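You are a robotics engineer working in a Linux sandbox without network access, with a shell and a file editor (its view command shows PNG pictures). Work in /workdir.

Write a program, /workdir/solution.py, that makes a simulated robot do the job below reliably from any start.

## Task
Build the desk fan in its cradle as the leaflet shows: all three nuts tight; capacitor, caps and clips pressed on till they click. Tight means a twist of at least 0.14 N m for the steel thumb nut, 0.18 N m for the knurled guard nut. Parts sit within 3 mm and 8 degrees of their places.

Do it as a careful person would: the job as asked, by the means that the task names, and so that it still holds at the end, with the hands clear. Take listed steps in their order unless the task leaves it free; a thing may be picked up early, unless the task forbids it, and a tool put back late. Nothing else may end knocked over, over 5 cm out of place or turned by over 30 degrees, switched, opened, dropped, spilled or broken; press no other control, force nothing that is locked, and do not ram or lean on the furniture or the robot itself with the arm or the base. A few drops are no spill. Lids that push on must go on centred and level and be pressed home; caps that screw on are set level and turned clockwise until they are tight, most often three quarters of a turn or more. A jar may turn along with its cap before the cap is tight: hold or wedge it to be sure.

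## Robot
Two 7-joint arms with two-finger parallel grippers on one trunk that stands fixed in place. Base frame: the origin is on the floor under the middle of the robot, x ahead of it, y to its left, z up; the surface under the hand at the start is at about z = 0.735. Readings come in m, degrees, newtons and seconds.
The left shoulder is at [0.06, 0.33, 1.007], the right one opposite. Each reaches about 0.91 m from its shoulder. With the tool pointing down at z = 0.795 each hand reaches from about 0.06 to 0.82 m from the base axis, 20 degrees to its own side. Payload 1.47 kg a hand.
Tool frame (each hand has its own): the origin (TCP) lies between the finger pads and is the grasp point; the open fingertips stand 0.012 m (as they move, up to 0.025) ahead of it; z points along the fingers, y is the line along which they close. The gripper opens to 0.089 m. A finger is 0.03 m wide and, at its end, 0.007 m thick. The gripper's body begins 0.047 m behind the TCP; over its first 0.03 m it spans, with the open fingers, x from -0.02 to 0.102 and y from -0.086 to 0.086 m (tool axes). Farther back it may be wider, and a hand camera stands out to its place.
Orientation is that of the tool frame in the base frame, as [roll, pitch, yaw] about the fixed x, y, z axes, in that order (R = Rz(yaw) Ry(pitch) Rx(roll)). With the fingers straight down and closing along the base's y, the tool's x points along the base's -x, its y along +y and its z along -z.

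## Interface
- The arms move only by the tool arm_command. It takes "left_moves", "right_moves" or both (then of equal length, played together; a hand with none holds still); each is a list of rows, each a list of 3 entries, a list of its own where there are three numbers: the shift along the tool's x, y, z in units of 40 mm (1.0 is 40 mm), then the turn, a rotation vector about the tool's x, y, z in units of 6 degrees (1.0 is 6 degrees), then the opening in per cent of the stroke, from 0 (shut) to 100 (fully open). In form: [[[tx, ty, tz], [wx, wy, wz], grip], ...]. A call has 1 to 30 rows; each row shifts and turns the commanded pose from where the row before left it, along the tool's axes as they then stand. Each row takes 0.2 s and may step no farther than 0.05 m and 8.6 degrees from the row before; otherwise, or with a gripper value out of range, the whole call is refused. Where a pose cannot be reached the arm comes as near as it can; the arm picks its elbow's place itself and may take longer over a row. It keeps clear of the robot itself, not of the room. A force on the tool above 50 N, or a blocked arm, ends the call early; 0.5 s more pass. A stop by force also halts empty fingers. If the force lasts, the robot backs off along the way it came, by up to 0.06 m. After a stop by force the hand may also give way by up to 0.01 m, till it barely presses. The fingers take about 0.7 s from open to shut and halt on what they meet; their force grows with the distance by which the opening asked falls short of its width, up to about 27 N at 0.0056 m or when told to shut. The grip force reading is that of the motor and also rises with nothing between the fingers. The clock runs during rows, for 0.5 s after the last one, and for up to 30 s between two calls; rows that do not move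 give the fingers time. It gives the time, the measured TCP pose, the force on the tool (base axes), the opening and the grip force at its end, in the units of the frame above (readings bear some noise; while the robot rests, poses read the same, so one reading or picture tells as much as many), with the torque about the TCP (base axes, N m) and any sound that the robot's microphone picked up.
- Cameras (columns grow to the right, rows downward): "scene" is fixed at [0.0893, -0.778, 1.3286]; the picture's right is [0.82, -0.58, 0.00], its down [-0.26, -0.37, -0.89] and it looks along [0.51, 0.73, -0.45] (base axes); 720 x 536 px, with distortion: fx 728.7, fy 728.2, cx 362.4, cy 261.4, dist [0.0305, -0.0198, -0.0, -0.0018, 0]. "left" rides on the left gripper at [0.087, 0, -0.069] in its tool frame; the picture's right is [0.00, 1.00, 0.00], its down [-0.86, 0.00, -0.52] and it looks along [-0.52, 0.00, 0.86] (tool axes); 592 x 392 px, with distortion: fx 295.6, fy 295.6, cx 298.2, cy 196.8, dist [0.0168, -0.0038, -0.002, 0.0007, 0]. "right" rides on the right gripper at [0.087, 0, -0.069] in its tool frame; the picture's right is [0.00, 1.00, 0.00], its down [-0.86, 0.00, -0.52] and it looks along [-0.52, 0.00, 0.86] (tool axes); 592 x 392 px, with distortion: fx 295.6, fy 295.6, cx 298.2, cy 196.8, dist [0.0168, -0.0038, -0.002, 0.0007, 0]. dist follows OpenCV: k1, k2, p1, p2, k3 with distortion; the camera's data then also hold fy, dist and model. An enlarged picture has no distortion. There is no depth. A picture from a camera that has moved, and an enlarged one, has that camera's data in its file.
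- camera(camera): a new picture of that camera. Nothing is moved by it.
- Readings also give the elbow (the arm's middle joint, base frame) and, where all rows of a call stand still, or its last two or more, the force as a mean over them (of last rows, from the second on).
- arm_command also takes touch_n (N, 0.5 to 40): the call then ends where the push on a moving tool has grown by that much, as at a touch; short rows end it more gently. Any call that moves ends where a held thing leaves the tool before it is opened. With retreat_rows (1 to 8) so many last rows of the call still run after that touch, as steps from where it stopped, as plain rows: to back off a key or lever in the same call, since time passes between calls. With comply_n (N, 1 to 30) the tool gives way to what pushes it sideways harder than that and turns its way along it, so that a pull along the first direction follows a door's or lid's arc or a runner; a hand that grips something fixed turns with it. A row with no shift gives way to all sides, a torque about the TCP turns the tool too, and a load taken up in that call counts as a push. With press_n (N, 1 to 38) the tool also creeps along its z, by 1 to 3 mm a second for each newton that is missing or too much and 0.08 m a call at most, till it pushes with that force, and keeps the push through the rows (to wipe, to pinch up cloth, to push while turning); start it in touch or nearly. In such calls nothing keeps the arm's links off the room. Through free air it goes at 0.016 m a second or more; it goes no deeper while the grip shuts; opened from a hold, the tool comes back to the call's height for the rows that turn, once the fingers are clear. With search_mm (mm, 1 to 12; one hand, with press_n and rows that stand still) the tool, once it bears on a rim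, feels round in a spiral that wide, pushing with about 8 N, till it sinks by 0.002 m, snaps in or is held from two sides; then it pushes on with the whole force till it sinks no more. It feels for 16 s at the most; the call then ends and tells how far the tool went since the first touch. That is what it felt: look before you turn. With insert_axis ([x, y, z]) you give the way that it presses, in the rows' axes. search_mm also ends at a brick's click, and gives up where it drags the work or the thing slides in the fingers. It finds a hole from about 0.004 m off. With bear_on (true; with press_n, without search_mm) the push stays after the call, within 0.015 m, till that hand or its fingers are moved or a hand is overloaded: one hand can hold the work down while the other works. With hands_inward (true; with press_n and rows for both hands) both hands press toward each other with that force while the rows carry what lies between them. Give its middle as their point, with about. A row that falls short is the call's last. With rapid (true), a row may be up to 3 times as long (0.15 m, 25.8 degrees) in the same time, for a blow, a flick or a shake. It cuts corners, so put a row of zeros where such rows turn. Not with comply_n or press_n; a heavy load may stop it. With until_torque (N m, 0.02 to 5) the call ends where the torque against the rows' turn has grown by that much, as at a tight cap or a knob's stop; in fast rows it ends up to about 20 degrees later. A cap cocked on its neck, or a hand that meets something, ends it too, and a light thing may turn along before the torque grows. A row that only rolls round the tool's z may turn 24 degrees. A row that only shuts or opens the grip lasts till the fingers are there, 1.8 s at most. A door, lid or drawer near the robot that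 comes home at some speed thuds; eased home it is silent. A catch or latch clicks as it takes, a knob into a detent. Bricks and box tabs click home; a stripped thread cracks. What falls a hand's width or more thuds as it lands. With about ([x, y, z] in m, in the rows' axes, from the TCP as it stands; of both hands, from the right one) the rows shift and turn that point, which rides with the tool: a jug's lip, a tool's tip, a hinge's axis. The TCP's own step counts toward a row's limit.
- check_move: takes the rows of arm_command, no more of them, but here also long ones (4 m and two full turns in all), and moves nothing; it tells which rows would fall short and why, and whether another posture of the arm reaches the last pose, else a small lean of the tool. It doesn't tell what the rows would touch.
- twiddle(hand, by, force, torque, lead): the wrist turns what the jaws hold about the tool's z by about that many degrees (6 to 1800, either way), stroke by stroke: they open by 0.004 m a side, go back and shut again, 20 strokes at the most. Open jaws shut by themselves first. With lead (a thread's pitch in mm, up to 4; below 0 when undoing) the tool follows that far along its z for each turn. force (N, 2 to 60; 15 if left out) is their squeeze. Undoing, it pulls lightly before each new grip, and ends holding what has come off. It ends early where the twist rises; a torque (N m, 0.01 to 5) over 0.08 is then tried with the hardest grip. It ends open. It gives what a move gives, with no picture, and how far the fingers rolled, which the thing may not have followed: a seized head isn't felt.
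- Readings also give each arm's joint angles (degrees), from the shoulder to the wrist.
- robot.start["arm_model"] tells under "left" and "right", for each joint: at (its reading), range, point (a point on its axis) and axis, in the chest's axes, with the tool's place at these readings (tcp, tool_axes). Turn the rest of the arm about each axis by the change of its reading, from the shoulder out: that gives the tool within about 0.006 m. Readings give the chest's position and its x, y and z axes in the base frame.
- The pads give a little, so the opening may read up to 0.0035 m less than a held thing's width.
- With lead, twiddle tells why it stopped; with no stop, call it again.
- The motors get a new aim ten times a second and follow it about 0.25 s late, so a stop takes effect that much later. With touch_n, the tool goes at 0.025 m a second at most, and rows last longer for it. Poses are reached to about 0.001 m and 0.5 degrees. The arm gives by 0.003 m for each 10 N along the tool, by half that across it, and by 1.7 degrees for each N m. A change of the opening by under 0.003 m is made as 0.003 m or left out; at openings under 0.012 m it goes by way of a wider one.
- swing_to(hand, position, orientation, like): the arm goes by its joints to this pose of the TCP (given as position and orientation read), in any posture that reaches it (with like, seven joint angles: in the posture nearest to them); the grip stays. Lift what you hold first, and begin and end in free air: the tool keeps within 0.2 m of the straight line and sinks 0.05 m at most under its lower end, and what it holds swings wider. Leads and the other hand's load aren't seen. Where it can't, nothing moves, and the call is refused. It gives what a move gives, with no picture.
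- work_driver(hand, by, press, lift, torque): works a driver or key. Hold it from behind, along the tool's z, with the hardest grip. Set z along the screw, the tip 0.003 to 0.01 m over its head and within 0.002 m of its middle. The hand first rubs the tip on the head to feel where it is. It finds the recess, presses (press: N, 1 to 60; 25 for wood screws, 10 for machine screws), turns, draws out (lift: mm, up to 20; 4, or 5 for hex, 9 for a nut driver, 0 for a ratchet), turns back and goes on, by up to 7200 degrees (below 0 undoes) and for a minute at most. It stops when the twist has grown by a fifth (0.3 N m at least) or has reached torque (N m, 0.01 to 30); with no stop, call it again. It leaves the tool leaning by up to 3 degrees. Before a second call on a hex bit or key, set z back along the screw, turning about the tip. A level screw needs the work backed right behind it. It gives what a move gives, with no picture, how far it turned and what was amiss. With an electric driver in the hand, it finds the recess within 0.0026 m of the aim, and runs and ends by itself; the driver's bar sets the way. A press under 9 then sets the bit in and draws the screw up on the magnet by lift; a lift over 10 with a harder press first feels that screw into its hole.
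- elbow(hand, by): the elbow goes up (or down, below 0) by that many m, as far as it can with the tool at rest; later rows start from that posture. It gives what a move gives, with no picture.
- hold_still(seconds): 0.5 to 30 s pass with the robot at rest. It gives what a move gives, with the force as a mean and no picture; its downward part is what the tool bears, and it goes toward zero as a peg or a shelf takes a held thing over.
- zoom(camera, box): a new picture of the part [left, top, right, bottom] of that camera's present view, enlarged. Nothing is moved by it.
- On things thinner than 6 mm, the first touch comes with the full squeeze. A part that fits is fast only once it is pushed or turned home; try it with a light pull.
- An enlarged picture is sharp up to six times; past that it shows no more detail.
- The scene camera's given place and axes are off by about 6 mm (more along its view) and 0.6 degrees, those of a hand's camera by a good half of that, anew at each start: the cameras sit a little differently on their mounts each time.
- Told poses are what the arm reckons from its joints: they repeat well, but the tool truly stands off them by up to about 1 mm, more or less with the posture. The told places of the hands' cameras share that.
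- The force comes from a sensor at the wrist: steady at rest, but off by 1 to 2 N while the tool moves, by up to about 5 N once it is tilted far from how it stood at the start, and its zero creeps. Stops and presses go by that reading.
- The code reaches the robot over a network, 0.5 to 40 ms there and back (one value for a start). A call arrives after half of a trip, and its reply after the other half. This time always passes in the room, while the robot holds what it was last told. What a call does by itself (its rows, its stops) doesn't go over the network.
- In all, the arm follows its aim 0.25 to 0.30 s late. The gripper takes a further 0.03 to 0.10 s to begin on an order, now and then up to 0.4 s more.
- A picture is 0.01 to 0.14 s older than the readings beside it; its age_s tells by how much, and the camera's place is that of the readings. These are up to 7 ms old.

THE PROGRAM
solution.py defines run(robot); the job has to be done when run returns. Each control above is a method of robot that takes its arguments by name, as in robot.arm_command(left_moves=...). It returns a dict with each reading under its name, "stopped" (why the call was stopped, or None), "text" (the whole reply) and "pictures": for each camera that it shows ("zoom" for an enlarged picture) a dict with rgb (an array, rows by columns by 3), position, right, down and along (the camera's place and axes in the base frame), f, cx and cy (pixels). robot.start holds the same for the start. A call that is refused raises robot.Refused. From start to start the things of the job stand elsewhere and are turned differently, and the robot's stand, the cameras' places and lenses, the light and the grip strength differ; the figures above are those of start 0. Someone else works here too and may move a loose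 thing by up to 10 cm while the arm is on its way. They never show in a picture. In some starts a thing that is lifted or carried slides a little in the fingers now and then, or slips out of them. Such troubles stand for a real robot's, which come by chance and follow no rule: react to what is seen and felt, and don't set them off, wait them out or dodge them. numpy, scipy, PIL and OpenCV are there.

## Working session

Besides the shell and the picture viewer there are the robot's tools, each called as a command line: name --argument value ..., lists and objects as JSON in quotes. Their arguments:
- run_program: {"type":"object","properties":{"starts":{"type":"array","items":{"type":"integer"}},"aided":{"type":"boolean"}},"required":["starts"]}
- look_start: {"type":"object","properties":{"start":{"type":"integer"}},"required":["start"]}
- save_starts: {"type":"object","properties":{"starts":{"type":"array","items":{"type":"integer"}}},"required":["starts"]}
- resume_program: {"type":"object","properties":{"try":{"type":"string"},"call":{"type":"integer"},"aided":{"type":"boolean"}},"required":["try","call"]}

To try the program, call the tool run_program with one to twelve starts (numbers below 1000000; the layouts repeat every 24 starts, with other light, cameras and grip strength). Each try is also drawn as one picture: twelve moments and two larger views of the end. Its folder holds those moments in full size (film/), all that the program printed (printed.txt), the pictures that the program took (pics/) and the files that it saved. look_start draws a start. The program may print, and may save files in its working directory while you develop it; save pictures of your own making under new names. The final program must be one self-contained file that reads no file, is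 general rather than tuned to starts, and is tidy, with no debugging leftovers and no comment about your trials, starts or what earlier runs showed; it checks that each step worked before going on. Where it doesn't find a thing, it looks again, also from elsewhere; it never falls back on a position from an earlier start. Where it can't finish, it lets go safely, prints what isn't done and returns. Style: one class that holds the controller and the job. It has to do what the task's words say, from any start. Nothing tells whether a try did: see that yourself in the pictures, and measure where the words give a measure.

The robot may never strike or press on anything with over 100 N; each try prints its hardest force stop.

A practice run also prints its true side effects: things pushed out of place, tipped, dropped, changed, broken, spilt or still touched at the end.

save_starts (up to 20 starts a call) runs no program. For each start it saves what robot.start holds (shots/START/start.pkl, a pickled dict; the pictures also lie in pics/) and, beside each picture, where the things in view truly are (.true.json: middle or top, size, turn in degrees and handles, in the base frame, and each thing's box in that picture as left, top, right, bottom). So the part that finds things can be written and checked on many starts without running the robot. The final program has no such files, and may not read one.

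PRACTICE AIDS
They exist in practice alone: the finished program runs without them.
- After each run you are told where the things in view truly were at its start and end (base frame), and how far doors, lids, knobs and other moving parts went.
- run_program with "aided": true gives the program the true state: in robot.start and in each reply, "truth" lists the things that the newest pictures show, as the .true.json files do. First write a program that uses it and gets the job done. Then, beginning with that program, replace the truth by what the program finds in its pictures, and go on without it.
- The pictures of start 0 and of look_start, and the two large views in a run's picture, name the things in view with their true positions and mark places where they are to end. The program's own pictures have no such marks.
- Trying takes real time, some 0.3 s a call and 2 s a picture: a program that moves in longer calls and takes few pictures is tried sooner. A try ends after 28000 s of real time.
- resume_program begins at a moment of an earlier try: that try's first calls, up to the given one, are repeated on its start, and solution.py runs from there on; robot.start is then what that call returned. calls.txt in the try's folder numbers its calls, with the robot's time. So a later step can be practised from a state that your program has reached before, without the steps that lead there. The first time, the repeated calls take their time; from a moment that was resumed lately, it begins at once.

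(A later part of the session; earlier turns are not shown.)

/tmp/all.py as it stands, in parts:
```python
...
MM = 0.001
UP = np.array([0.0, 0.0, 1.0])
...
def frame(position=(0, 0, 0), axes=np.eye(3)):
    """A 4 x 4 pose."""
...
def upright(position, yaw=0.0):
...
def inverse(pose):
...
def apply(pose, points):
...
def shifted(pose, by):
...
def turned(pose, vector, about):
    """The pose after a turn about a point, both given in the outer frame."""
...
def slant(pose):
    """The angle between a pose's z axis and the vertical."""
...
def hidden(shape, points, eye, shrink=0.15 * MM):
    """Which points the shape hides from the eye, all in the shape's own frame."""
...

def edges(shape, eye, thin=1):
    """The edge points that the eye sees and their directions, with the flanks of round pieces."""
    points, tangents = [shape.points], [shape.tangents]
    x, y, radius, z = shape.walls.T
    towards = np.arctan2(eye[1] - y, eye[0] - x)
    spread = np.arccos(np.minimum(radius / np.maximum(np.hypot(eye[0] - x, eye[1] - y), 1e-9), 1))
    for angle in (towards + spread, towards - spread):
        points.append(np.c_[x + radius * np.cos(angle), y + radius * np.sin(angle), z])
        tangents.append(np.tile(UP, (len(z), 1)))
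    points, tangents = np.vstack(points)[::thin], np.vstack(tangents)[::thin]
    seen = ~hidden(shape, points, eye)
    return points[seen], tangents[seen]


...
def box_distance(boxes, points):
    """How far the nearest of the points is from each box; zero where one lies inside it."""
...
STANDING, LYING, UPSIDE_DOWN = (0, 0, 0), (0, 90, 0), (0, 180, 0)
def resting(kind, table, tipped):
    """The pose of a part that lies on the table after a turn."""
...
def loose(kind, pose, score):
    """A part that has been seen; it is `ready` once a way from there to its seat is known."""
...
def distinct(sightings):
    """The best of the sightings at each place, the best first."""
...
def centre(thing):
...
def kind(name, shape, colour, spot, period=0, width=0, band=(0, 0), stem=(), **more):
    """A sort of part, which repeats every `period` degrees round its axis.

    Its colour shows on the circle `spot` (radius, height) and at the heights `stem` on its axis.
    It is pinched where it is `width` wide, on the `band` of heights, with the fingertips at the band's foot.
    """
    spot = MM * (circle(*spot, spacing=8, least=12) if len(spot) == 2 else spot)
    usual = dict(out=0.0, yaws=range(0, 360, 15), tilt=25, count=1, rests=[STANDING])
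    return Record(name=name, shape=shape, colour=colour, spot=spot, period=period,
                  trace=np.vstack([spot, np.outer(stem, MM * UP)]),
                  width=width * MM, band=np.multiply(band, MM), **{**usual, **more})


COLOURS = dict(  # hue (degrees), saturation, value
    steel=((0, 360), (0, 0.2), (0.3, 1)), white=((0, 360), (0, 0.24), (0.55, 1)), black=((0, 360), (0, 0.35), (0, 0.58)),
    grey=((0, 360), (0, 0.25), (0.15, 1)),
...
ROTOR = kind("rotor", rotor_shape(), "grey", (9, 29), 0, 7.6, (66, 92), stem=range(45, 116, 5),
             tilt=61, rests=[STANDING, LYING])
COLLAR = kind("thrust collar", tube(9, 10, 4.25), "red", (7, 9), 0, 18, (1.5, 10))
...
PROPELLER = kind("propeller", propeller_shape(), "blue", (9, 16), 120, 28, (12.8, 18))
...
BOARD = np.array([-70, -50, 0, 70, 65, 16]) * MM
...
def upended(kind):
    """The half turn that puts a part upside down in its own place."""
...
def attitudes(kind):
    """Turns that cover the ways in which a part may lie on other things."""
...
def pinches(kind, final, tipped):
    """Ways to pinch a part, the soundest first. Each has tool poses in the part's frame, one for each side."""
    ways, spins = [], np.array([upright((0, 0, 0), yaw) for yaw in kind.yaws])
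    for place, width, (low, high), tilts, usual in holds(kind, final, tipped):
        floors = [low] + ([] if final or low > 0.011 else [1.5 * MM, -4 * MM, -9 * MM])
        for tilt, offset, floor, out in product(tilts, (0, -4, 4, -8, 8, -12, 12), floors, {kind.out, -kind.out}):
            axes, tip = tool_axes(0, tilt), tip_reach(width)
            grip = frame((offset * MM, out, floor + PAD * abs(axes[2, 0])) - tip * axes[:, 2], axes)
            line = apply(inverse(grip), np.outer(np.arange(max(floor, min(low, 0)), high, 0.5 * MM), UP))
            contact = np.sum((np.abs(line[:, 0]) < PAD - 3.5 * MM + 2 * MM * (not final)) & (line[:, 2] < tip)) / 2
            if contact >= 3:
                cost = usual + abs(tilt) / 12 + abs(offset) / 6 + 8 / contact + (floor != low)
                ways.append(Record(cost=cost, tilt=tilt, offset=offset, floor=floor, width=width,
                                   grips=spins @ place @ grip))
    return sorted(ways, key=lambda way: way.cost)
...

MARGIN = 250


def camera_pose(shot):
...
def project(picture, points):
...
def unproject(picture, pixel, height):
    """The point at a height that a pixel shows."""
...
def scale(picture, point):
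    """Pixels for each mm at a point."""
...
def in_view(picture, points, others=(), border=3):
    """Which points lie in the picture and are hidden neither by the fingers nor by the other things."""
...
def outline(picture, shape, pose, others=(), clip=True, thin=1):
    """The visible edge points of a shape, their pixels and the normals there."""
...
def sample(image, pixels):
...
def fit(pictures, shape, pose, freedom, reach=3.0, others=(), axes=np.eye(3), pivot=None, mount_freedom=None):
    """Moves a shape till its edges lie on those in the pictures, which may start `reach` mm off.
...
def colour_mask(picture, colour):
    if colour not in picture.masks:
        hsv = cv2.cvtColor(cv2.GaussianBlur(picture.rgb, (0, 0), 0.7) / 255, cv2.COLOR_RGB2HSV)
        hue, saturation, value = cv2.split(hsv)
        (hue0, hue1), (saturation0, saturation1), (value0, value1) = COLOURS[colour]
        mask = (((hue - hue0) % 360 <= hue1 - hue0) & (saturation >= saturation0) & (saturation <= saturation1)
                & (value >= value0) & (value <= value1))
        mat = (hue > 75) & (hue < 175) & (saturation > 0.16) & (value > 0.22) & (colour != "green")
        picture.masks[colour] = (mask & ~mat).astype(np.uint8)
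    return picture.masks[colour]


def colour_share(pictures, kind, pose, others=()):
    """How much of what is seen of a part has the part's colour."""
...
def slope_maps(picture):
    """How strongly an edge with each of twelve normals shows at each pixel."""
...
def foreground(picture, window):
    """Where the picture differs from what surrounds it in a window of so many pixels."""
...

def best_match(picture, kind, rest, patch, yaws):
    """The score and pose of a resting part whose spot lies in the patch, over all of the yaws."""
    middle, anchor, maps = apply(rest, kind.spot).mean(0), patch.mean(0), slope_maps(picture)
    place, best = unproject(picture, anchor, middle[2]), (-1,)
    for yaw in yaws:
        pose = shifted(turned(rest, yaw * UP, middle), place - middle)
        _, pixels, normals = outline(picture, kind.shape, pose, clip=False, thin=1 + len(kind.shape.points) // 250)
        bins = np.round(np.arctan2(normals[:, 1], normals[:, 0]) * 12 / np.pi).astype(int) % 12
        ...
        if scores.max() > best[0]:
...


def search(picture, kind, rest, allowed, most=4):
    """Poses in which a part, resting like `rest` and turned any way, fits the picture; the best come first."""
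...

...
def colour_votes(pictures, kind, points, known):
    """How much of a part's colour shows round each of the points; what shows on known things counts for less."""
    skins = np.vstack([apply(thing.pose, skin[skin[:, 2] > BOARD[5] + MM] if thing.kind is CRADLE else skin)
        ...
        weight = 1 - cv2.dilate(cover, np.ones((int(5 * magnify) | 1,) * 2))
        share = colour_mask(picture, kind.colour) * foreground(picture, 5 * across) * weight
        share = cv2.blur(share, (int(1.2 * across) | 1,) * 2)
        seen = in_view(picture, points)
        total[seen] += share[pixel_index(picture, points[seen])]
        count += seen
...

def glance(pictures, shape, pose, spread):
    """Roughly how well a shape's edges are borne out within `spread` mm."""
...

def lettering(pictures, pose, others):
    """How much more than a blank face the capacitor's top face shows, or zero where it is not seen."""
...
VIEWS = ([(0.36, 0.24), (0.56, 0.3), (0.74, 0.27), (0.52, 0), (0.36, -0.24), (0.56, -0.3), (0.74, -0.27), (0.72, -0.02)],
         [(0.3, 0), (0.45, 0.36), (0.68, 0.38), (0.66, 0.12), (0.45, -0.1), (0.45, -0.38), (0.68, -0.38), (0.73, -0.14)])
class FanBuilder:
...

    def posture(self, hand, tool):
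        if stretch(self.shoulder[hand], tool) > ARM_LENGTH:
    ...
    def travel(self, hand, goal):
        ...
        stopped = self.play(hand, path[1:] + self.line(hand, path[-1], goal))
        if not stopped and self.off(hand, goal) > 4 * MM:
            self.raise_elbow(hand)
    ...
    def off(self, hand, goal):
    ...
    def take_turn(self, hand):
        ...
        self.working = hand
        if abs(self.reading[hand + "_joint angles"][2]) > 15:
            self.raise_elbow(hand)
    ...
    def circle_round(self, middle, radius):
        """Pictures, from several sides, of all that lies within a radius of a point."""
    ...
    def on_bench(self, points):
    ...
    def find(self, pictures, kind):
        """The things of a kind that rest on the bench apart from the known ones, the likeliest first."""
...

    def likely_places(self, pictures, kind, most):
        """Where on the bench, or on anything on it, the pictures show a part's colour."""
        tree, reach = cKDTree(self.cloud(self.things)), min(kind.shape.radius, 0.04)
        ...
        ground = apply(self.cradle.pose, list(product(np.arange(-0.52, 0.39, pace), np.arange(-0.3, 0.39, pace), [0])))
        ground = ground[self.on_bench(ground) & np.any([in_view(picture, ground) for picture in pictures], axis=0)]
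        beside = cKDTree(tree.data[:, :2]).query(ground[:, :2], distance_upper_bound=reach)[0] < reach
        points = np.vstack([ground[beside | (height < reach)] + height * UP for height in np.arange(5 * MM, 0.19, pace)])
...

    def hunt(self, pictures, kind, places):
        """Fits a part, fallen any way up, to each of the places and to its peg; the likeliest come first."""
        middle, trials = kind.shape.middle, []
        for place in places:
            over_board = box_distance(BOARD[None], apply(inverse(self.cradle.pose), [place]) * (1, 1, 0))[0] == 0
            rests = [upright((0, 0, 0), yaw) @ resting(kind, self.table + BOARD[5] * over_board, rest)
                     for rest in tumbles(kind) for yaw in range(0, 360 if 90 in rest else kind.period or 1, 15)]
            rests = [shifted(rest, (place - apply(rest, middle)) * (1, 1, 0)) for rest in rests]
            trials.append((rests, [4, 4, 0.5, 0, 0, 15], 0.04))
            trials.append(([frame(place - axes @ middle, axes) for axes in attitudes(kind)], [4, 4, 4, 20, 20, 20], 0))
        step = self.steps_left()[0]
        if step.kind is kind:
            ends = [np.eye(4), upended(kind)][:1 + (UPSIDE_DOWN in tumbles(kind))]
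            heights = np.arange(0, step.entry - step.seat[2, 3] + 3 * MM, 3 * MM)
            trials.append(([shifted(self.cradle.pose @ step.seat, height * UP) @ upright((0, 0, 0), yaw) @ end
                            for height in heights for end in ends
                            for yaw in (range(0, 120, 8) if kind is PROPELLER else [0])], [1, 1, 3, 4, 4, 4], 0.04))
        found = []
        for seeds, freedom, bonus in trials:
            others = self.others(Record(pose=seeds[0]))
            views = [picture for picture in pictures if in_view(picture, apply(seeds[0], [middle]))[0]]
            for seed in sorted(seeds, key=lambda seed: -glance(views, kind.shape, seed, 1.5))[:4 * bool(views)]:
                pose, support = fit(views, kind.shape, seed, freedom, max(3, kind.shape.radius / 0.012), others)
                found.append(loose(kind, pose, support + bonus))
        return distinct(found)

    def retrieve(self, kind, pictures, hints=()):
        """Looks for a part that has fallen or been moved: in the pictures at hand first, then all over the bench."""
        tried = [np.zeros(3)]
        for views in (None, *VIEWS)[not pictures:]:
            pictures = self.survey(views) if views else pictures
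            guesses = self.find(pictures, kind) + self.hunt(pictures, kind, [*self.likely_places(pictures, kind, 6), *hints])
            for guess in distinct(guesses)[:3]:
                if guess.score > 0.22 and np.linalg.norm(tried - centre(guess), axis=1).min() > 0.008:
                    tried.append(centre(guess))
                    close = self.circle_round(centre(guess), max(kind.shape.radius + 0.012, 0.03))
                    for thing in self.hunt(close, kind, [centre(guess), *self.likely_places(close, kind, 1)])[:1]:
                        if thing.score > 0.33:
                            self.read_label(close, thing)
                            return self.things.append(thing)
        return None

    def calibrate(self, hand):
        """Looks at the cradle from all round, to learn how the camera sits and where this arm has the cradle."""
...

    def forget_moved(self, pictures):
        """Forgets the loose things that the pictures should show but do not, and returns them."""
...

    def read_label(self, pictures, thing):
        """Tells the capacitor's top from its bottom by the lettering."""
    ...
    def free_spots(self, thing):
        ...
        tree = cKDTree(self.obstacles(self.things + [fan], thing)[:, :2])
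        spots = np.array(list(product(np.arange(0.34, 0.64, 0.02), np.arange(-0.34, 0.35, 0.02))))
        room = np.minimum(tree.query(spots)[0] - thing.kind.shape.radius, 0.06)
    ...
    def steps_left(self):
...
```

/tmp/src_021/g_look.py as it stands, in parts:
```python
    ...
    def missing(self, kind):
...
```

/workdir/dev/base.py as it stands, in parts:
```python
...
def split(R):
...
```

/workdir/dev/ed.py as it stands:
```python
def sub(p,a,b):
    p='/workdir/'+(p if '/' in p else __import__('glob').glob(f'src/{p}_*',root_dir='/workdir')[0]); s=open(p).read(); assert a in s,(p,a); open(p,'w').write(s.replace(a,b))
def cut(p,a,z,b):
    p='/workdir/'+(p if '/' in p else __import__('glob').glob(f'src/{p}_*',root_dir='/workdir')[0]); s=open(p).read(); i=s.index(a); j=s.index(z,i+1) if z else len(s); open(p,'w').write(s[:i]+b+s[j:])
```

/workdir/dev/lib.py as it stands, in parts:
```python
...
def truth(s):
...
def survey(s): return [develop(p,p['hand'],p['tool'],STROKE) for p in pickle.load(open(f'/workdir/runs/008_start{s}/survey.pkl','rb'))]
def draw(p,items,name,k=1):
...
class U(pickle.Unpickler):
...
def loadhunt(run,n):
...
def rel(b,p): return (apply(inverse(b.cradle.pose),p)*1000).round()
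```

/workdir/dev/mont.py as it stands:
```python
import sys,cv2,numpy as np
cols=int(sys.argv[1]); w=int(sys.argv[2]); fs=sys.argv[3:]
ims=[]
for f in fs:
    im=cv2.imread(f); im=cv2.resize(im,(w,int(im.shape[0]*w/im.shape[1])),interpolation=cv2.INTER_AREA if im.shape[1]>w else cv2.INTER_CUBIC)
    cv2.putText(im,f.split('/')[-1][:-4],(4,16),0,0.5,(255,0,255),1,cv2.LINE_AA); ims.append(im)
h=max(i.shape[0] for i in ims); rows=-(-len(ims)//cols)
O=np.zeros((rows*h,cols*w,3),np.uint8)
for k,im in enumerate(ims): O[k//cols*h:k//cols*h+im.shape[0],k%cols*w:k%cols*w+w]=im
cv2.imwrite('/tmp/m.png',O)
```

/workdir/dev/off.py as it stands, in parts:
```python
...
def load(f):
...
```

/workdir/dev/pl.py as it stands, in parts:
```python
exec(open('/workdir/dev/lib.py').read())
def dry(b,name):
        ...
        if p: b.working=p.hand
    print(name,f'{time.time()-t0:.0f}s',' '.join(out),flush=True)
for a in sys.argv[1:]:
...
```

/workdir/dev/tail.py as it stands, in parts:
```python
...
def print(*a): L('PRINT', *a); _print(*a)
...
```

```bash
cd /workdir; cp -r src /tmp/src_022; cat > /tmp/e1.py <<'P'
exec(open('/workdir/dev/ed.py').read())
# ---- vision
cut('e','def best_match(','def search(','''def edge_scores(picture, maps, shape, pose, anchor, patch):
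    """How well a shape's edges are borne out when its image is moved from the anchor to each pixel of the patch."""
    _, pixels, normals = outline(picture, shape, pose, clip=False, thin=1 + len(shape.points) // 250)
    bins = np.round(np.arctan2(normals[:, 1], normals[:, 0]) * 12 / np.pi).astype(int) % 12
    at = np.clip(np.round(pixels - anchor).astype(int), -MARGIN, MARGIN) + MARGIN
    offsets = np.ravel_multi_index((bins, at[:, 1], at[:, 0]), maps.shape)
    return maps.ravel()[(patch @ [1, maps.shape[2]])[:, None] + offsets].mean(1) / 255


def best_match(picture, kind, rest, patch, yaws):
    """The score and pose of a resting part whose spot lies in the patch, over all of the yaws."""
    middle, anchor = apply(rest, kind.spot).mean(0), patch.mean(0)
    place, best = unproject(picture, anchor, middle[2]), (-1,)
    for yaw in yaws:
        pose = shifted(turned(rest, yaw * UP, middle), place - middle)
        scores = edge_scores(picture, slope_maps(picture), kind.shape, pose, anchor, patch)
        if scores.max() > best[0]:
            best = scores.max(), shifted(pose, unproject(picture, patch[scores.argmax()], middle[2]) - place)
    return best


def best_seeds(pictures, kind, seeds, offsets, slack):
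    """Each seed pose moved by the offset that suits all of the pictures best, give or take `slack`; the best first."""
    middle = apply(seeds[0], kind.spot).mean(0)
    edge, colour = np.zeros((2, len(seeds), len(offsets)))
    for picture in pictures:
        window = np.ones((int(2 * slack / MM * scale(picture, middle)) | 1,) * 2)
        maps = np.array([cv2.dilate(plane, window) for plane in slope_maps(picture)])
        anchor = project(picture, middle)
        patch = np.clip(project(picture, middle + offsets).round(), 0, picture.size - 1).astype(int)
        for row, seed in enumerate(seeds):
            edge[row] += edge_scores(picture, maps, kind.shape, seed, anchor, patch)
            trace = project(picture, apply(seed, kind.trace)) - anchor
            colour[row] += sample(colour_mask(picture, kind.colour), patch[:, None] + trace).mean(1)
    scores = edge * (len(pictures) + colour)
    return [shifted(seeds[row], offsets[scores[row].argmax()]) for row in np.argsort(-scores.max(1))]


''')
cut('e','def glance(','def lettering(','''def merit(pictures, kind, pose, support, others):
    """How sure it is that a fitted part is there; 0.3 is doubtful and 0.45 is sure."""
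    return support / kind.clarity * (0.7 + 0.3 * colour_share(pictures, kind, pose, others))


''')
sub('e','''        mask = (((hue - hue0) % 360 <= hue1 - hue0) & (saturation >= saturation0) & (saturation <= saturation1)
                & (value >= value0) & (value <= value1))''','''        mask = (((hue - hue0) % 360 <= hue1 - hue0) & (value >= value0) & (value <= value1)
                & (saturation >= saturation0) & (saturation * np.minimum(2 * value, 1) <= saturation1))''')
sub('d','black=((0, 360), (0, 0.35), (0, 0.58))','black=((0, 360), (0, 0.3), (0, 0.58))')
sub('d','count=1, rests=[STANDING])','count=1, rests=[STANDING], clarity=1.0, bite=3)')
sub('d','tilt=61, rests=[STANDING, LYING])','tilt=61, rests=[STANDING, LYING], clarity=0.65, bite=12)')
sub('d','if contact >= 3:','if contact >= kind.bite:')
sub('d','''    It is pinched where it is `width` wide, on the `band` of heights, with the fingertips at the band's foot.
''','''    Its edges show with some `clarity`. It is pinched where it is `width` wide, on the `band` of heights, with the
    fingertips at the band's foot and at least `bite` mm of it between the pads.
''')
# ---- looking
cut('g','    def hunt(','    def calibrate(','''    def hunt(self, pictures, kind, places):
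        """Fits a part, fallen any way up, near each of the places and on its peg; the likeliest come first."""
        spot, pace = kind.spot.mean(0), max(2.5 * MM, kind.shape.radius / 11)
        reach = min(kind.shape.radius, 0.025)
        grid = pace * np.array(list(product(range(-int(reach / pace), int(reach / pace) + 1), repeat=3)))
        grid, trials = grid[np.linalg.norm(grid, axis=1) <= reach], []
        for place in places:
            over_board = box_distance(BOARD[None], apply(inverse(self.cradle.pose), [place]) * (1, 1, 0))[0] == 0
            rests = [upright((0, 0, 0), yaw) @ resting(kind, self.table + BOARD[5] * over_board, rest)
                     for rest in tumbles(kind) for yaw in range(0, 360 if 90 in rest else kind.period or 1, 15)]
            rests = [shifted(rest, (place - apply(rest, spot)) * (1, 1, 0)) for rest in rests]
            trials.append((rests, grid[grid[:, 2] == 0], [4, 4, 0.5, 0, 0, 15], 0.04))
            trials.append(([frame(place - axes @ spot, axes) for axes in attitudes(kind)], grid, [4, 4, 4, 20, 20, 20], 0))
        step = self.steps_left()[0]
        if step.kind is kind:
            ends = [np.eye(4), upended(kind)][:1 + (UPSIDE_DOWN in tumbles(kind))]
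            seeds = [self.cradle.pose @ step.seat @ upright((0, 0, 0), yaw) @ end
                     for end in ends for yaw in (range(0, 120, 8) if kind is PROPELLER else [0])]
            heights = np.arange(0, step.entry - step.seat[2, 3] + 3 * MM, 2 * MM)
            trials.append((seeds, np.outer(heights, UP), [1, 1, 3, 4, 4, 4], 0.04))
        found = []
        for seeds, offsets, freedom, bonus in trials:
            others = self.others(Record(pose=seeds[0]))
            views = [picture for picture in pictures if in_view(picture, apply(seeds[0], [spot]))[0]]
            for seed in best_seeds(views, kind, seeds, offsets, 0.6 * pace)[:4 * bool(views)]:
                pose, support = fit(views, kind.shape, seed, freedom, 1.1 * pace / MM, others)
                found.append(loose(kind, pose, merit(views, kind, pose, support, others) + bonus))
        return distinct(thing for thing in found if not self.known(thing))

    def known(self, thing):
        """Whether a sighting is just one of the known things over again."""
        return any(np.linalg.norm(centre(other) - centre(thing)) < 0.6 * min(other.kind.shape.radius, thing.kind.shape.radius)
                   for other in self.things if other.kind is thing.kind or not other.seated)

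    def sightings(self, kind, pictures, hints):
        """Close looks at where a part might be: first by the pictures at hand, then by new ones of all the bench."""
        tried = [np.zeros(3)]
        for views in (None, *VIEWS)[not pictures:]:
            pictures = self.survey(views) if views else pictures
            places = hints + self.likely_places(pictures, kind, 6 if kind.shape.radius < 0.03 else 2)
            for guess in distinct(self.find(pictures, kind) + self.hunt(pictures, kind, places))[:3]:
                if guess.score > 0.2 and np.linalg.norm(tried - centre(guess), axis=1).min() > 0.008:
                    tried.append(centre(guess))
                    close = self.circle_round(centre(guess), max(kind.shape.radius + 0.012, 0.03))
                    places = [apply(guess.pose, kind.spot).mean(0)] + self.likely_places(close, kind, 1)
                    for thing in self.hunt(close, kind, places)[:1]:
                        self.read_label(close, thing)
                        yield thing

    def retrieve(self, kind, pictures, hints=()):
        """Looks for a part that has fallen or been moved, till it is sure of it or has looked everywhere."""
        best = Record(score=0.3)
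        for thing in self.sightings(kind, pictures, list(hints)):
            best = max(best, thing, key=lambda thing: thing.score)
            if best.score > 0.42:
                break
        if best.score > 0.3:
            self.things.append(best)

''')
cut('g','    def forget_moved(','    def read_label(','''    def missing(self, pictures, thing):
        """Whether a loose thing is gone from its place in the pictures that should show it."""
        others, shape = self.others(thing), thing.kind.shape
        views = [picture for picture in pictures if in_view(picture, apply(thing.pose, shape.points), others).mean() > 0.8]
        return len(views) > 1 and fit(views, shape, thing.pose, [2, 2, 0.5, 0, 0, 2], 2.5, others)[1] < 0.2 * thing.kind.clarity

''')
sub('h','np.arange(0.34, 0.64, 0.02)','np.arange(0.37, 0.66, 0.02)')
sub('f','''        if not stopped and self.off(hand, goal) > 4 * MM:''','''        if not stopped and (self.off(hand, goal) > 4 * MM or self.elbow_droop(hand) > 72):''')
sub('f','''        if abs(self.reading[hand + "_joint angles"][2]) > 15:''','''        if self.elbow_droop(hand) > 15:''')
sub('f','''    def posture(self''','''    def elbow_droop(self, hand):
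        return abs(self.reading[hand + "_joint angles"][2])

    def posture(self''')
P
python3 /tmp/e1.py; cat > /tmp/h1.py <<'P'
exec(open('/workdir/dev/lib.py').read())
import re
mode=sys.argv[1]
for run in sys.argv[2:]:
    for f in sorted(glob.glob(f'/workdir/runs/{run}/hunt*.pkl'),key=lambda f:int(re.findall(r'hunt(\d+)',f)[0])):
        n=int(re.findall(r'hunt(\d+)',f)[0]); d=Record(**U(open(f,'rb')).load())
        if len(d.pics)>6 or not d.pics: continue
        wide=np.median([.25*q['size'][1]/2/q['focal'] for q in d.pics])>d.kind.shape.radius*1.3+.035
        if wide!=(mode=='wide'): continue
        d=loadhunt(run,n); b=d.b; t=d.truth; t0=time.time()
        if mode=='wide':
            sup=[]
            for o in b.things[1:]:
                if o.seated: continue
                oth=b.others(o); V=[p for p in d.pics if in_view(p,apply(o.pose,o.kind.shape.points),oth).mean()>.8]
                if len(V)>1: sup.append(f'{o.kind.name[-5:]} {fit(V,o.kind.shape,o.pose,[2,2,.5,0,0,2],2.5,oth)[1]:.2f}/{fit(V,o.kind.shape,shifted(o.pose,[.012,.01,0]),[2,2,.5,0,0,2],2.5,oth)[1]:.2f}')
            out=distinct(b.find(d.pics,d.kind)+b.hunt(d.pics,d.kind,b.likely_places(d.pics,d.kind,6 if d.kind.shape.radius<.03 else 2)))
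        else: out=b.hunt(d.pics,d.kind,d.places[:1]+b.likely_places(d.pics,d.kind,1)); sup=[]
        print(run[9:],n,d.kind.name[:8],f'{time.time()-t0:.0f}s',' | '.join(f"{o.score:.2f} e{np.linalg.norm(centre(o)-t['centre'])*1000 if t else -1:.0f} s{slant(o.pose):.0f}" for o in out[:3]),' '.join(sup[:4]),flush=True)
P
(OMP_NUM_THREADS=1 timeout 550 python3 /tmp/h1.py close 022_start5 022_start11 022_start3 > /tmp/o1 2>&1 &  OMP_NUM_THREADS=1 timeout 550 python3 /tmp/h1.py wide 022_start5 022_start11 022_start3 022_start12 > /tmp/o2 2>&1; wait); cat /tmp/o1; echo; cat /tmp/o2
```

```text
5 2 bronze b 5s 0.56 e1 s90 
5 4 oil wick 5s 0.59 e1 s0 
5 6 stator 20s 0.56 e1 s0 
5 8 guard cl 4s  
5 10 thumb nu 5s 0.64 e1 s0 
11 2 spinner  5s 0.60 e2 s0 
11 4 capacito 9s 0.31 e365 s90 | 0.13 e389 s56 | 0.06 e379 s90 
11 5 capacito 16s 0.21 e281 s88 
11 6 capacito 9s 0.21 e498 s0 | 0.17 e521 s0 
11 8 capacito 14s 0.26 e285 s59 
11 9 capacito 8s 0.25 e540 s90 | 0.20 e560 s91 | 0.20 e532 s0 
11 10 capacito 9s 0.24 e565 s92 
11 12 capacito 14s 0.49 e1 s0 
11 14 oil wick 5s 0.49 e1 s27 
11 15 oil wick 6s 0.54 e1 s27 
11 16 oil wick 6s 0.51 e1 s27 
11 18 oil wick 7s 0.53 e1 s27 
11 19 oil wick 6s 0.52 e1 s27 
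11 20 oil wick 4s 0.52 e1 s26 | 0.22 e74 s92 | 0.10 e34 s0 
11 22 oil wick 5s 0.49 e1 s27 
11 23 oil wick 4s 0.28 e7 s25 | 0.21 e74 s91 | 0.09 e59 s0 
11 24 oil wick 5s 0.56 e1 s26 | 0.11 e26 s91 
11 25 oil wick 6s 0.52 e1 s27 
11 27 capacito 9s 0.33 e524 s8 | 0.13 e540 s89 
11 28 capacito 14s 0.21 e502 s90 
11 29 capacito 8s 0.30 e364 s90 | 0.13 e389 s58 
11 31 capacito 14s 0.26 e285 s60 
11 32 capacito 13s 0.19 e491 s0 
11 33 capacito 8s 0.24 e565 s92 
11 35 capacito 14s 0.46 e1 s0 
11 37 stator 13s 0.55 e1 s0 | 0.18 e115 s61 
3 2 oil wick 5s 0.56 e1 s0 
3 4 stator 19s 0.51 e-1 s0 
3 5 front gu 13s 0.40 e-1 s4 
3 6 front gu 14s 0.39 e-1 s4 

5 1 bronze b 14s 0.52 e2 s90 | 0.26 e89 s2 | 0.23 e62 s31 eller 0.59/0.18 stand 0.63/0.12 e cap 0.54/0.09  ring 0.63/0.11
5 3 oil wick 13s 0.69 e1 s0 | 0.16 e25 s58 | 0.15 e82 s2 stand 0.65/0.12 e cap 0.55/0.10 r cap 0.53/0.06 ollar 0.59/0.07
5 5 stator 13s 0.52 e1 s0 | 0.16 e181 s4 stand 0.66/0.12 e cap 0.53/0.09 r cap 0.54/0.06 ollar 0.59/0.07
5 7 guard cl 12s 0.51 e-1 s0 | 0.28 e-1 s94 | 0.21 e-1 s90 stand 0.66/0.12 e cap 0.53/0.09 r cap 0.54/0.06 ollar 0.59/0.07
5 9 thumb nu 12s 0.50 e357 s143 | 0.48 e362 s148 | 0.45 e367 s143 stand 0.66/0.12 e cap 0.53/0.09 r cap 0.54/0.06 ollar 0.59/0.07
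11 1 spinner  17s 0.62 e2 s0 | 0.28 e170 s132 | 0.22 e155 s90 eller 0.61/0.13  bell 0.54/0.14 stand 0.67/0.20 e cap 0.51/0.13
11 3 capacito 28s 0.61 e1 s0 | 0.35 e516 s62 | 0.32 e491 s31 eller 0.61/0.13  bell 0.54/0.14 stand 0.67/0.20 e cap 0.51/0.13
11 13 oil wick 15s 0.59 e1 s27  bell 0.62/0.13 e cap 0.55/0.08 d nut 0.56/0.10 ollar 0.63/0.10
11 26 capacito 23s 0.66 e1 s0 | 0.45 e447 s23 | 0.37 e444 s52  bell 0.62/0.13 e cap 0.55/0.08 d nut 0.56/0.10 ollar 0.63/0.10
11 36 stator 9s 0.50 e0 s0 | 0.27 e278 s42 | 0.12 e172 s62 e cap 0.54/0.14 d nut 0.66/0.32 ollar 0.64/0.11  clip 0.58/0.11
3 1 oil wick 16s 0.69 e1 s0 | 0.14 e115 s4 eller 0.56/0.11 tator 0.46/0.16 e cap 0.49/0.09 d nut 0.53/0.14
3 3 stator 22s 0.54 e-1 s0 | 0.12 e-1 s4 eller 0.54/0.16  bell 0.45/0.15 e cap 0.50/0.15 d nut 0.55/0.13
12 1 bronze b 14s 0.60 e191 s46 | 0.43 e1 s0 | 0.35 e182 s85 eller 0.54/0.16 e cap 0.46/0.11 d nut 0.50/0.21 r cap 0.52/0.06
12 3 stator 16s 0.16 e120 s0 | 0.13 e297 s0 eller 0.54/0.16 e cap 0.46/0.11 d nut 0.50/0.21 r cap 0.52/0.06
12 7 thumb nu 12s 0.25 e315 s152 | 0.23 e338 s41 | 0.17 e325 s0 eller 0.54/0.16 e cap 0.46/0.11 d nut 0.50/0.21 r cap 0.52/0.06
12 13 bronze b 14s 0.52 e189 s48 | 0.44 e1 s0 | 0.31 e182 s51 eller 0.56/0.15 e cap 0.47/0.12 d nut 0.50/0.23 r cap 0.52/0.05
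12 16 thumb nu 12s 0.33 e316 s149 | 0.31 e329 s148 | 0.28 e348 s151 eller 0.56/0.15 e cap 0.47/0.12 d nut 0.50/0.23 r cap 0.52/0.05
12 22 oil wick 13s 0.61 e1 s0 | 0.12 e163 s5 stand 0.60/0.09 b nut 0.49/0.13
12 24 rotor 15s 0.47 e1 s90 | 0.31 e146 s0 stand 0.60/0.09 b nut 0.49/0.13  ring 0.57/0.06
12 33 stator 15s 0.39 e1 s0 | 0.28 e205 s51 | 0.12 e359 s0 stand 0.63/0.11 e cap 0.49/0.13 r cap 0.53/0.05 ollar 0.48/0.09
12 35 thumb nu 11s 0.45 e1 s0 | 0.39 e319 s144 | 0.38 e325 s144 stand 0.63/0.11 e cap 0.49/0.13 r cap 0.53/0.05 ollar 0.48/0.09
12 37 capacito 25s 0.57 e1 s0 | 0.34 e498 s24 | 0.27 e475 s28 stand 0.63/0.11 e cap 0.49/0.13 r cap 0.53/0.05 ollar 0.48/0.09
12 46 guard cl 16s 0.42 e-1 s90 guard 0.55/0.24 d nut 0.45/0.11 r cap 0.49/0.05 ollar 0.49/0.12
12 48 thumb nu 7s 0.46 e288 s27 | 0.28 e2 s0 | 0.26 e282 s156 stand 0.58/0.12 e cap 0.53/0.10 leeve 0.48/0.07 leeve 0.45/0.10
12 52 end bell 11s 0.28 e130 s31 stand 0.58/0.12 e cap 0.53/0.10 leeve 0.48/0.07 leeve 0.45/0.10
12 57 capacito 21s 0.54 e0 s0 | 0.29 e384 s90 | 0.25 e480 s0 stand 0.58/0.12 e cap 0.53/0.10 leeve 0.48/0.07 leeve 0.45/0.10
```

```bash
cd /workdir; cat > /tmp/h2.py <<'P'
exec(open('/workdir/dev/lib.py').read())
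i=0
for run,n in (('022_start12',48),('022_start12',1),('022_start5',9),('022_start11',26)):
    d=loadhunt(run,n); b=d.b; pl=b.likely_places(d.pics,d.kind,6); print(n,len(d.pics),'lost',rel(b,d.lost[:3,3]),'true',rel(b,d.truth['centre']),[rel(b,p).tolist() for p in pl])
    out=b.hunt(d.pics,d.kind,pl)
    for o in out[:3]: print('   ',round(o.score,2),rel(b,centre(o)),round(slant(o.pose)),sum(in_view(p,centre(o)[None])[0] for p in d.pics))
    p=[p for p in d.pics if in_view(p,centre(out[0])[None])[0]][0]
    draw(p,[(o.kind.shape,o.pose) for o in out[:3]],f'/tmp/q{i:02d}.png'); i+=1
P
OMP_NUM_THREADS=1 python3 /tmp/h2.py; python3 dev/mont.py 2 700 /tmp/q0[0-3].png
```

```text
48 5 lost [-93. 140.  14.] true [-129.   99.    7.] [[-400.0, -3.0, 11.0], [-421.0, 141.0, 5.0], [-406.0, 141.0, 11.0], [-409.0, -12.0, 5.0], [-397.0, 12.0, 11.0], [-418.0, 126.0, 5.0]]
    0.46 [-416.  122.   -8.] 27 1
    0.26 [-408.  144.    4.] 156 1
    0.18 [-400.    5.    8.] 155 2
1 5 lost [109. 111.  -0.] true [109. 111.   7.] [[272.0, 168.0, 5.0], [284.0, 165.0, 5.0], [260.0, 168.0, 11.0], [203.0, 165.0, 5.0], [-64.0, 42.0, 8.0], [-58.0, 57.0, 8.0]]
    0.6 [-69.  41.   8.] 46 3
    0.35 [-65.  59.  10.] 85 3
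    0.26 [292. 163.   1.] 48 4
9 5 lost [ 0.  0. 96.] true [-40. 216.   7.] [[197.0, -48.0, 8.0], [188.0, -63.0, 8.0], [134.0, -198.0, 11.0], [185.0, -51.0, 17.0], [164.0, -96.0, 5.0], [206.0, -36.0, 8.0]]
    0.5 [210. -38.  24.] 143 3
    0.48 [200. -55.  23.] 148 3
    0.45 [193. -67.  24.] 143 3
26 5 lost [ 0.  0. 48.] true [-63. 232.  14.] [[-63.0, 225.0, 19.0], [389.0, 139.0, 19.0], [-433.0, 70.0, 10.0], [371.0, -58.0, 32.0], [-406.0, 66.0, 19.0], [376.0, 93.0, 23.0]]
    0.66 [-64. 233.  13.] 0 2
    0.45 [365. 105.  28.] 23 2
    0.37 [372. 147.  27.] 52 1
```

View /tmp/m.png

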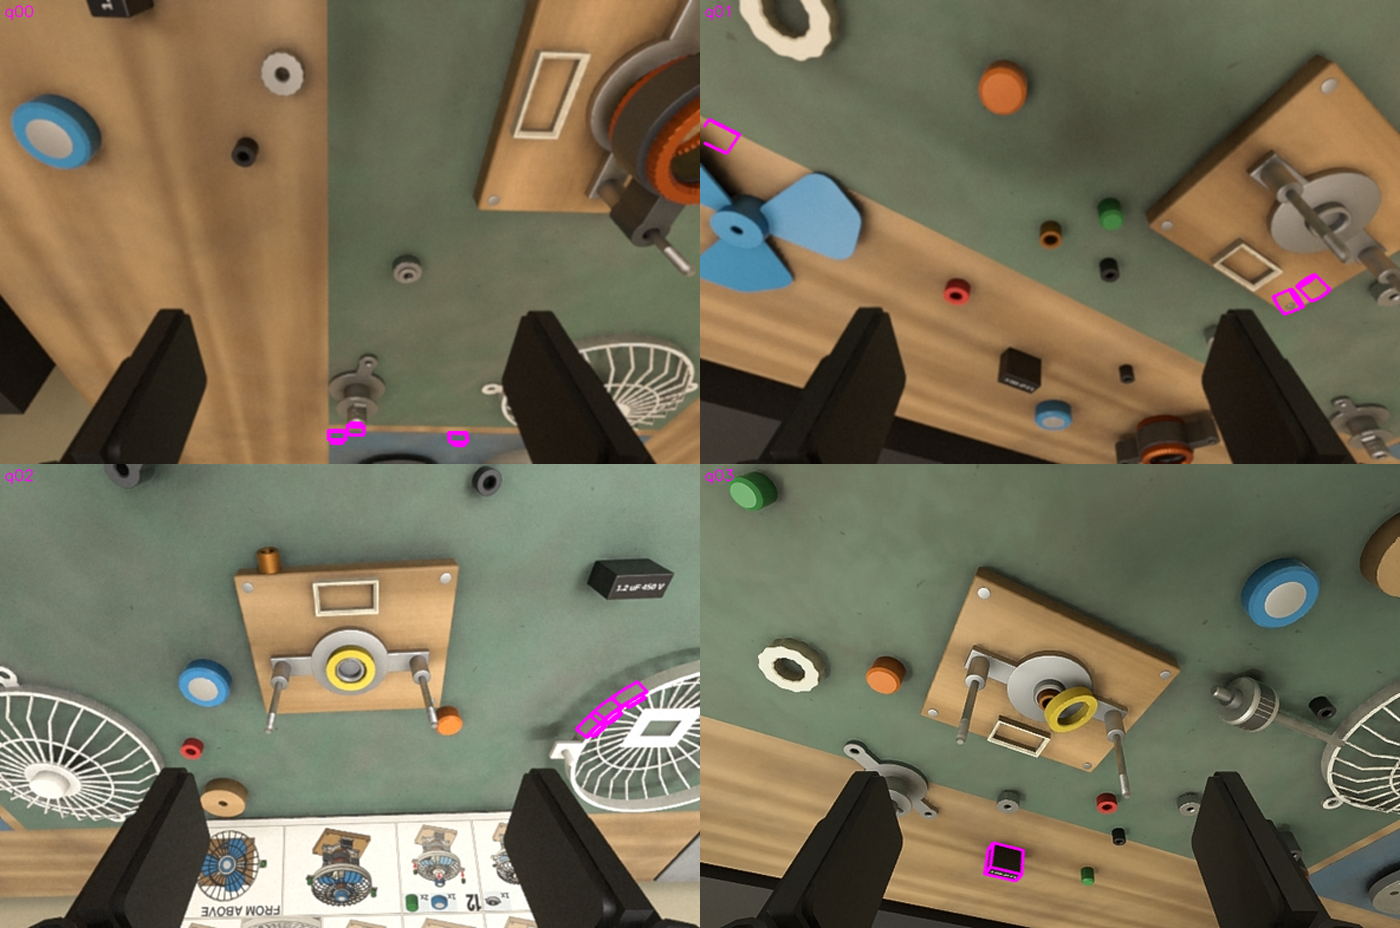

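```bash
cd /workdir; cat > /tmp/e2.py <<'P'
exec(open('/workdir/dev/ed.py').read())
sub('e','''        share = colour_mask(picture, kind.colour) * foreground(picture, 5 * across) * weight
''','''        share = (0.3 + 0.7 * colour_mask(picture, kind.colour)) * foreground(picture, 5 * across) * weight
''')
sub('e','''        seen = in_view(picture, points)
        total''','''        seen = in_view(picture, points) & (np.linalg.norm(points - picture.pose[:3, 3], axis=1) < SIGHT)
        total''')
sub('e','MARGIN = 250\n','MARGIN = 250\nSIGHT = 0.55\n')
sub('e','''    """How much of a part's colour shows round each of the points; what shows on known things counts for less."""''','''    """How much stands out round each of the points, in a part's colour above all; less where known things are."""''')
sub('b','''def edges(shape''','''def inside(shape, points):
    """Which points lie well inside a shape."""
    return hidden(shape, points, points + 1e-6, shrink=MM)


def edges(shape''')
sub('g','''    def likely_places(self, pictures, kind, most):
        """Where on the bench, or on anything on it, the pictures show a part's colour."""''','''    def likely_places(self, pictures, kind, most, near):
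        """Where on the bench, or on anything on it, the pictures hint at a part; `near` is a point and a radius."""''')
sub('g','''        ground = ground[self.on_bench(ground) & np.any([in_view(picture, ground) for picture in pictures], axis=0)]
''','''        ground = ground[self.on_bench(ground) & (np.linalg.norm((ground - near[0])[:, :2], axis=1) < near[1])]
''')
sub('g','''                found.append(loose(kind, pose, merit(views, kind, pose, support, others) + bonus))
        return distinct(thing for thing in found if not self.known(thing))
''','''                room = 1 if freedom[0] == 1 else self.room(kind, pose, others)
                found.append(loose(kind, pose, room * merit(views, kind, pose, support, others) + bonus))
        return distinct(thing for thing in found if not self.known(thing))

    def room(self, kind, pose, others):
        """One where a part would be clear of the bench and of the other things, less where it would be in them."""
        skin = apply(pose, kind.shape.skin)
        sunk = [inside(other.kind.shape, apply(inverse(other.pose), skin)) for other in others]
        return 1 - 3 * np.any(sunk + [skin[:, 2] < self.table - 2 * MM], axis=0).mean()
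''')
cut('g','    def sightings(','    def calibrate(','''    def sightings(self, kind, pictures, lost):
        """Close looks at where a part might be: first by the pictures at hand, then by new ones of all the bench."""
        tried, radius = [np.zeros(3)], kind.shape.radius
        for views in (None, *VIEWS)[not pictures:]:
            pictures = self.survey(views) if views else pictures
            near = (centre(lost), 0.15) if lost and not views else (centre(self.cradle), 1.0)
            places = self.likely_places(pictures, kind, 6 if radius < 0.03 else 2, near)
            for guess in distinct(self.find(pictures, kind) + self.hunt(pictures, kind, places))[:3]:
                if guess.score > 0.2 and np.linalg.norm(tried - centre(guess), axis=1).min() > 0.008:
                    tried.append(centre(guess))
                    close = self.circle_round(centre(guess), max(radius + 0.012, 0.03))
                    places = [apply(guess.pose, kind.spot).mean(0)]
                    places += self.likely_places(close, kind, 1, (centre(guess), radius + 0.02))
                    for thing in self.hunt(close, kind, places)[:1]:
                        self.read_label(close, thing)
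                        yield thing

    def retrieve(self, kind, pictures, lost=None):
        """Looks for a part that has fallen or been moved, till it is sure of it or has looked everywhere."""
        best = Record(score=0.3)
        for thing in self.sightings(kind, pictures, lost):
            best = max(best, thing, key=lambda thing: thing.score)
            if best.score > 0.42:
                break
        if best.score > 0.3:
            self.things.append(best)

''')
sub('g','[1] < 0.2 * thing.kind.clarity','[1] < 0.27 * thing.kind.clarity')
P
python3 /tmp/e2.py; cat > /tmp/h1.py <<'P'
exec(open('/workdir/dev/lib.py').read())
import re
mode=sys.argv[1]
for run in sys.argv[2:]:
    run,_,only=run.partition(':')
    for f in sorted(glob.glob(f'/workdir/runs/{run}/hunt*.pkl'),key=lambda f:int(re.findall(r'hunt(\d+)',f)[0])):
        n=int(re.findall(r'hunt(\d+)',f)[0])
        if only and str(n) not in only.split(','): continue
        d=Record(**U(open(f,'rb')).load())
        if not d.pics: continue
        m='survey' if len(d.pics)>6 else 'wide' if np.median([.25*q['size'][1]/2/q['focal'] for q in d.pics])>d.kind.shape.radius*1.3+.035 else 'close'
        if m!=mode and not only: continue
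        d=loadhunt(run,n); b=d.b; t=d.truth; t0=time.time(); r=d.kind.shape.radius
        if m!='close':
            near=(t['centre'] if t and np.linalg.norm(t['centre'][:2]-d.lost[:2,3])>.14 else d.lost[:3,3],.15) if m=='wide' else (centre(b.cradle),1.0)
            out=distinct(b.find(d.pics,d.kind)+b.hunt(d.pics,d.kind,b.likely_places(d.pics,d.kind,6 if r<.03 else 2,near)))
        else: out=b.hunt(d.pics,d.kind,d.places[:1]+b.likely_places(d.pics,d.kind,1,(d.places[0],r+.02)))
        print(run[9:],n,d.kind.name[:8],f'{time.time()-t0:.0f}s',' | '.join(f"{o.score:.2f} e{np.linalg.norm(centre(o)-t['centre'])*1000 if t else -1:.0f} s{slant(o.pose):.0f}" for o in out[:3]),flush=True)
P
(OMP_NUM_THREADS=1 timeout 550 python3 /tmp/h1.py survey 022_start12 022_start11 > /tmp/o1 2>&1 &  OMP_NUM_THREADS=1 timeout 550 python3 /tmp/h1.py wide 022_start5 022_start11 022_start3 022_start12 > /tmp/o2 2>&1; wait); cat /tmp/o1; echo; cat /tmp/o2
```

```text
12 4 stator 19s 0.14 e1 s0 | 0.12 e306 s0
12 5 stator 15s 0.54 e1 s0 | 0.14 e262 s0
12 11 thumb nu 10s 0.60 e0 s0 | 0.36 e215 s106 | 0.32 e412 s104
12 20 thumb nu 14s 0.60 e0 s0 | 0.35 e216 s107 | 0.32 e225 s105
12 27 rotor 10s 0.36 e170 s90 | 0.30 e121 s46 | 0.27 e3 s90
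12 29 rotor 11s 0.42 e2 s90 | 0.41 e120 s17
12 40 capacito 28s 0.57 e0 s0 | 0.30 e475 s20 | 0.19 e470 s90
12 44 capacito 20s 0.55 e0 s0 | 0.34 e468 s31 | 0.30 e407 s90
12 55 end bell 12s 0.58 e1 s0 | 0.13 e95 s0
12 59 capacito 22s 0.59 e0 s0 | 0.28 e495 s60 | 0.18 e473 s90
12 63 capacito 18s 0.53 e0 s0 | 0.43 e614 s90 | 0.34 e469 s29
11 7 capacito 16s 0.39 e2 s0 | 0.32 e484 s0 | 0.29 e517 s90
11 11 capacito 20s 0.59 e0 s0 | 0.40 e517 s42 | 0.28 e360 s90
11 17 oil wick 14s 0.24 e14 s9 | 0.11 e54 s90 | 0.11 e57 s0
11 21 oil wick 12s 0.48 e1 s26 | 0.21 e25 s89 | 0.13 e68 s0
11 30 capacito 18s 0.43 e5 s0 | 0.36 e480 s84 | 0.29 e504 s68
11 34 capacito 20s 0.57 e0 s0 | 0.40 e517 s42 | 0.31 e360 s90

5 1 bronze b 11s 0.52 e2 s90 | 0.26 e89 s2 | 0.20 e119 s90
5 3 oil wick 10s 0.69 e1 s0 | 0.15 e82 s2 | 0.12 e25 s58
5 5 stator 9s 0.52 e1 s0 | 0.16 e181 s4
5 7 guard cl 10s 0.46 e-1 s0 | 0.23 e-1 s0 | 0.17 e-1 s90
5 9 thumb nu 6s 0.50 e2 s0 | 0.22 e143 s90 | 0.13 e147 s90
11 1 spinner  10s 0.62 e2 s0 | 0.20 e75 s90 | 0.19 e41 s90
11 3 capacito 15s 0.61 e1 s0 | 0.45 e158 s65 | 0.43 e161 s69
11 13 oil wick 7s 0.59 e1 s27 | 0.12 e85 s0 | 0.12 e53 s0
11 26 capacito 16s 0.66 e1 s0 | 0.44 e155 s72 | 0.20 e147 s90
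11 36 stator 15s 0.56 e1 s0 | 0.11 e217 s40
3 1 oil wick 11s 0.69 e1 s0 | 0.15 e49 s59 | 0.14 e115 s4
3 3 stator 17s 0.54 e-1 s0 | 0.12 e-1 s4
12 1 bronze b 9s 0.46 e1 s0 | 0.23 e156 s7 | 0.20 e323 s0
12 3 stator 7s 0.16 e120 s0 | 0.14 e157 s30
12 7 thumb nu 8s 0.32 e1 s0 | 0.12 e101 s132 | 0.05 e140 s90
12 13 bronze b 10s 0.48 e0 s0 | 0.23 e156 s4 | 0.20 e344 s0
12 16 thumb nu 9s 0.33 e1 s0 | 0.10 e97 s59 | 0.05 e109 s90
12 22 oil wick 8s 0.61 e1 s0 | 0.12 e163 s5 | 0.09 e100 s0
12 24 rotor 9s 0.47 e1 s90 | 0.31 e146 s0
12 33 stator 12s 0.39 e1 s0 | 0.15 e198 s3
12 35 thumb nu 9s 0.51 e1 s0 | 0.33 e98 s141 | 0.30 e111 s180
12 37 capacito 19s 0.59 e1 s4 | 0.31 e157 s90 | 0.29 e159 s63
12 46 guard cl 12s 0.42 e-1 s90 | 0.18 e-1 s90 | 0.16 e-1 s90
12 48 thumb nu 11s 0.45 e3 s0 | 0.12 e159 s138 | 0.10 e86 s137
12 52 end bell 8s 0.26 e96 s25
12 57 capacito 15s 0.54 e0 s0 | 0.45 e160 s90 | 0.40 e139 s70
```

```bash
cd /workdir; python3 - <<'P'
import re,glob,collections
for what in ('fit_part','take','set_down','weigh_up'):
    D=collections.defaultdict(list)
    for f in glob.glob('/workdir/runs/02[012]_*/log.txt'):
        for m in re.finditer(rf'fit\d+ {what} (.*?) sup (\S+) col (\S+)',open(f).read()): D[m[1]].append((float(m[2]),float(m[3])))
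    print(what, '; '.join(k[-8:]+' '+' '.join(f'{s:.2f}/{c:.1f}'.replace('0.','.') for s,c in sorted(v,key=lambda x:x[0]+.15*x[1]*(what!='weigh_up'))[:2]) for k,v in D.items()))
P
```

```text
fit_part nze bush .51/1.0 .56/1.0; ick ring .57/1.0 .58/1.0; stator .38/1.0 .46/1.0; rotor .32/.3 .45/.9; t collar .59/1.0 .67/1.0; r sleeve .46/.8 .48/.9; end bell .43/.8 .51/1.0; humb nut .43/1.0 .45/1.0; apacitor .61/1.0 .62/1.0; ar guard .59/1.0 .60/1.0; uard nut .37/1.0 .37/1.0; ropeller .46/.5 .51/.9; nner cap .51/1.0 .55/1.0; nt guard .47/.9 .51/1.0; ard clip .33/1.0 .36/1.0; adge cap .47/1.0 .54/.9
take apacitor .48/.0 .50/.3; nze bush .47/1.0 .47/1.0; ick ring .38/.7 .46/.7; stator .03/.0 .36/1.0; adge cap .41/.1 .52/.1; nt guard .50/.2 .51/.2; nner cap .39/1.0 .41/1.0; r sleeve .55/.4 .52/.8; ard clip .01/.0 .20/1.0; t collar .48/1.0 .48/1.0; humb nut .03/.0 .03/.0; ar guard .57/1.0 .57/1.0; rotor .07/1.0 .09/1.0; end bell .40/.2 .49/.4; uard nut .45/.0 .46/.3; ropeller .46/.3 .54/.3
set_down apacitor .42/.7 .47/.8; adge cap .51/1.0 .52/1.0; nner cap .52/1.0 .53/1.0; r sleeve .50/1.0 .51/1.0; ard clip .32/1.0 .32/1.0; t collar .55/1.0 .60/1.0; ar guard .59/1.0 .60/1.0; rotor .28/1.0; humb nut .52/1.0; uard nut .44/.9 .45/1.0
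weigh_up apacitor .41/1.0 .43/.0; nze bush .47/1.0 .50/1.0; ick ring .40/.2 .42/.6; stator .25/.3 .37/1.0; adge cap .54/.1 .56/.5; nt guard .46/.3 .50/.5; nner cap .49/.6 .52/.3; r sleeve .53/.7 .54/.5; ard clip .40/.2 .47/.5; t collar .45/.1 .46/.1; humb nut .35/.1 .47/.9; ar guard .17/.8 .55/1.0; rotor .24/.8 .28/1.0; end bell .33/.6 .44/.5; uard nut .42/.0 .43/.3; ropeller .46/.0 .48/.0
```

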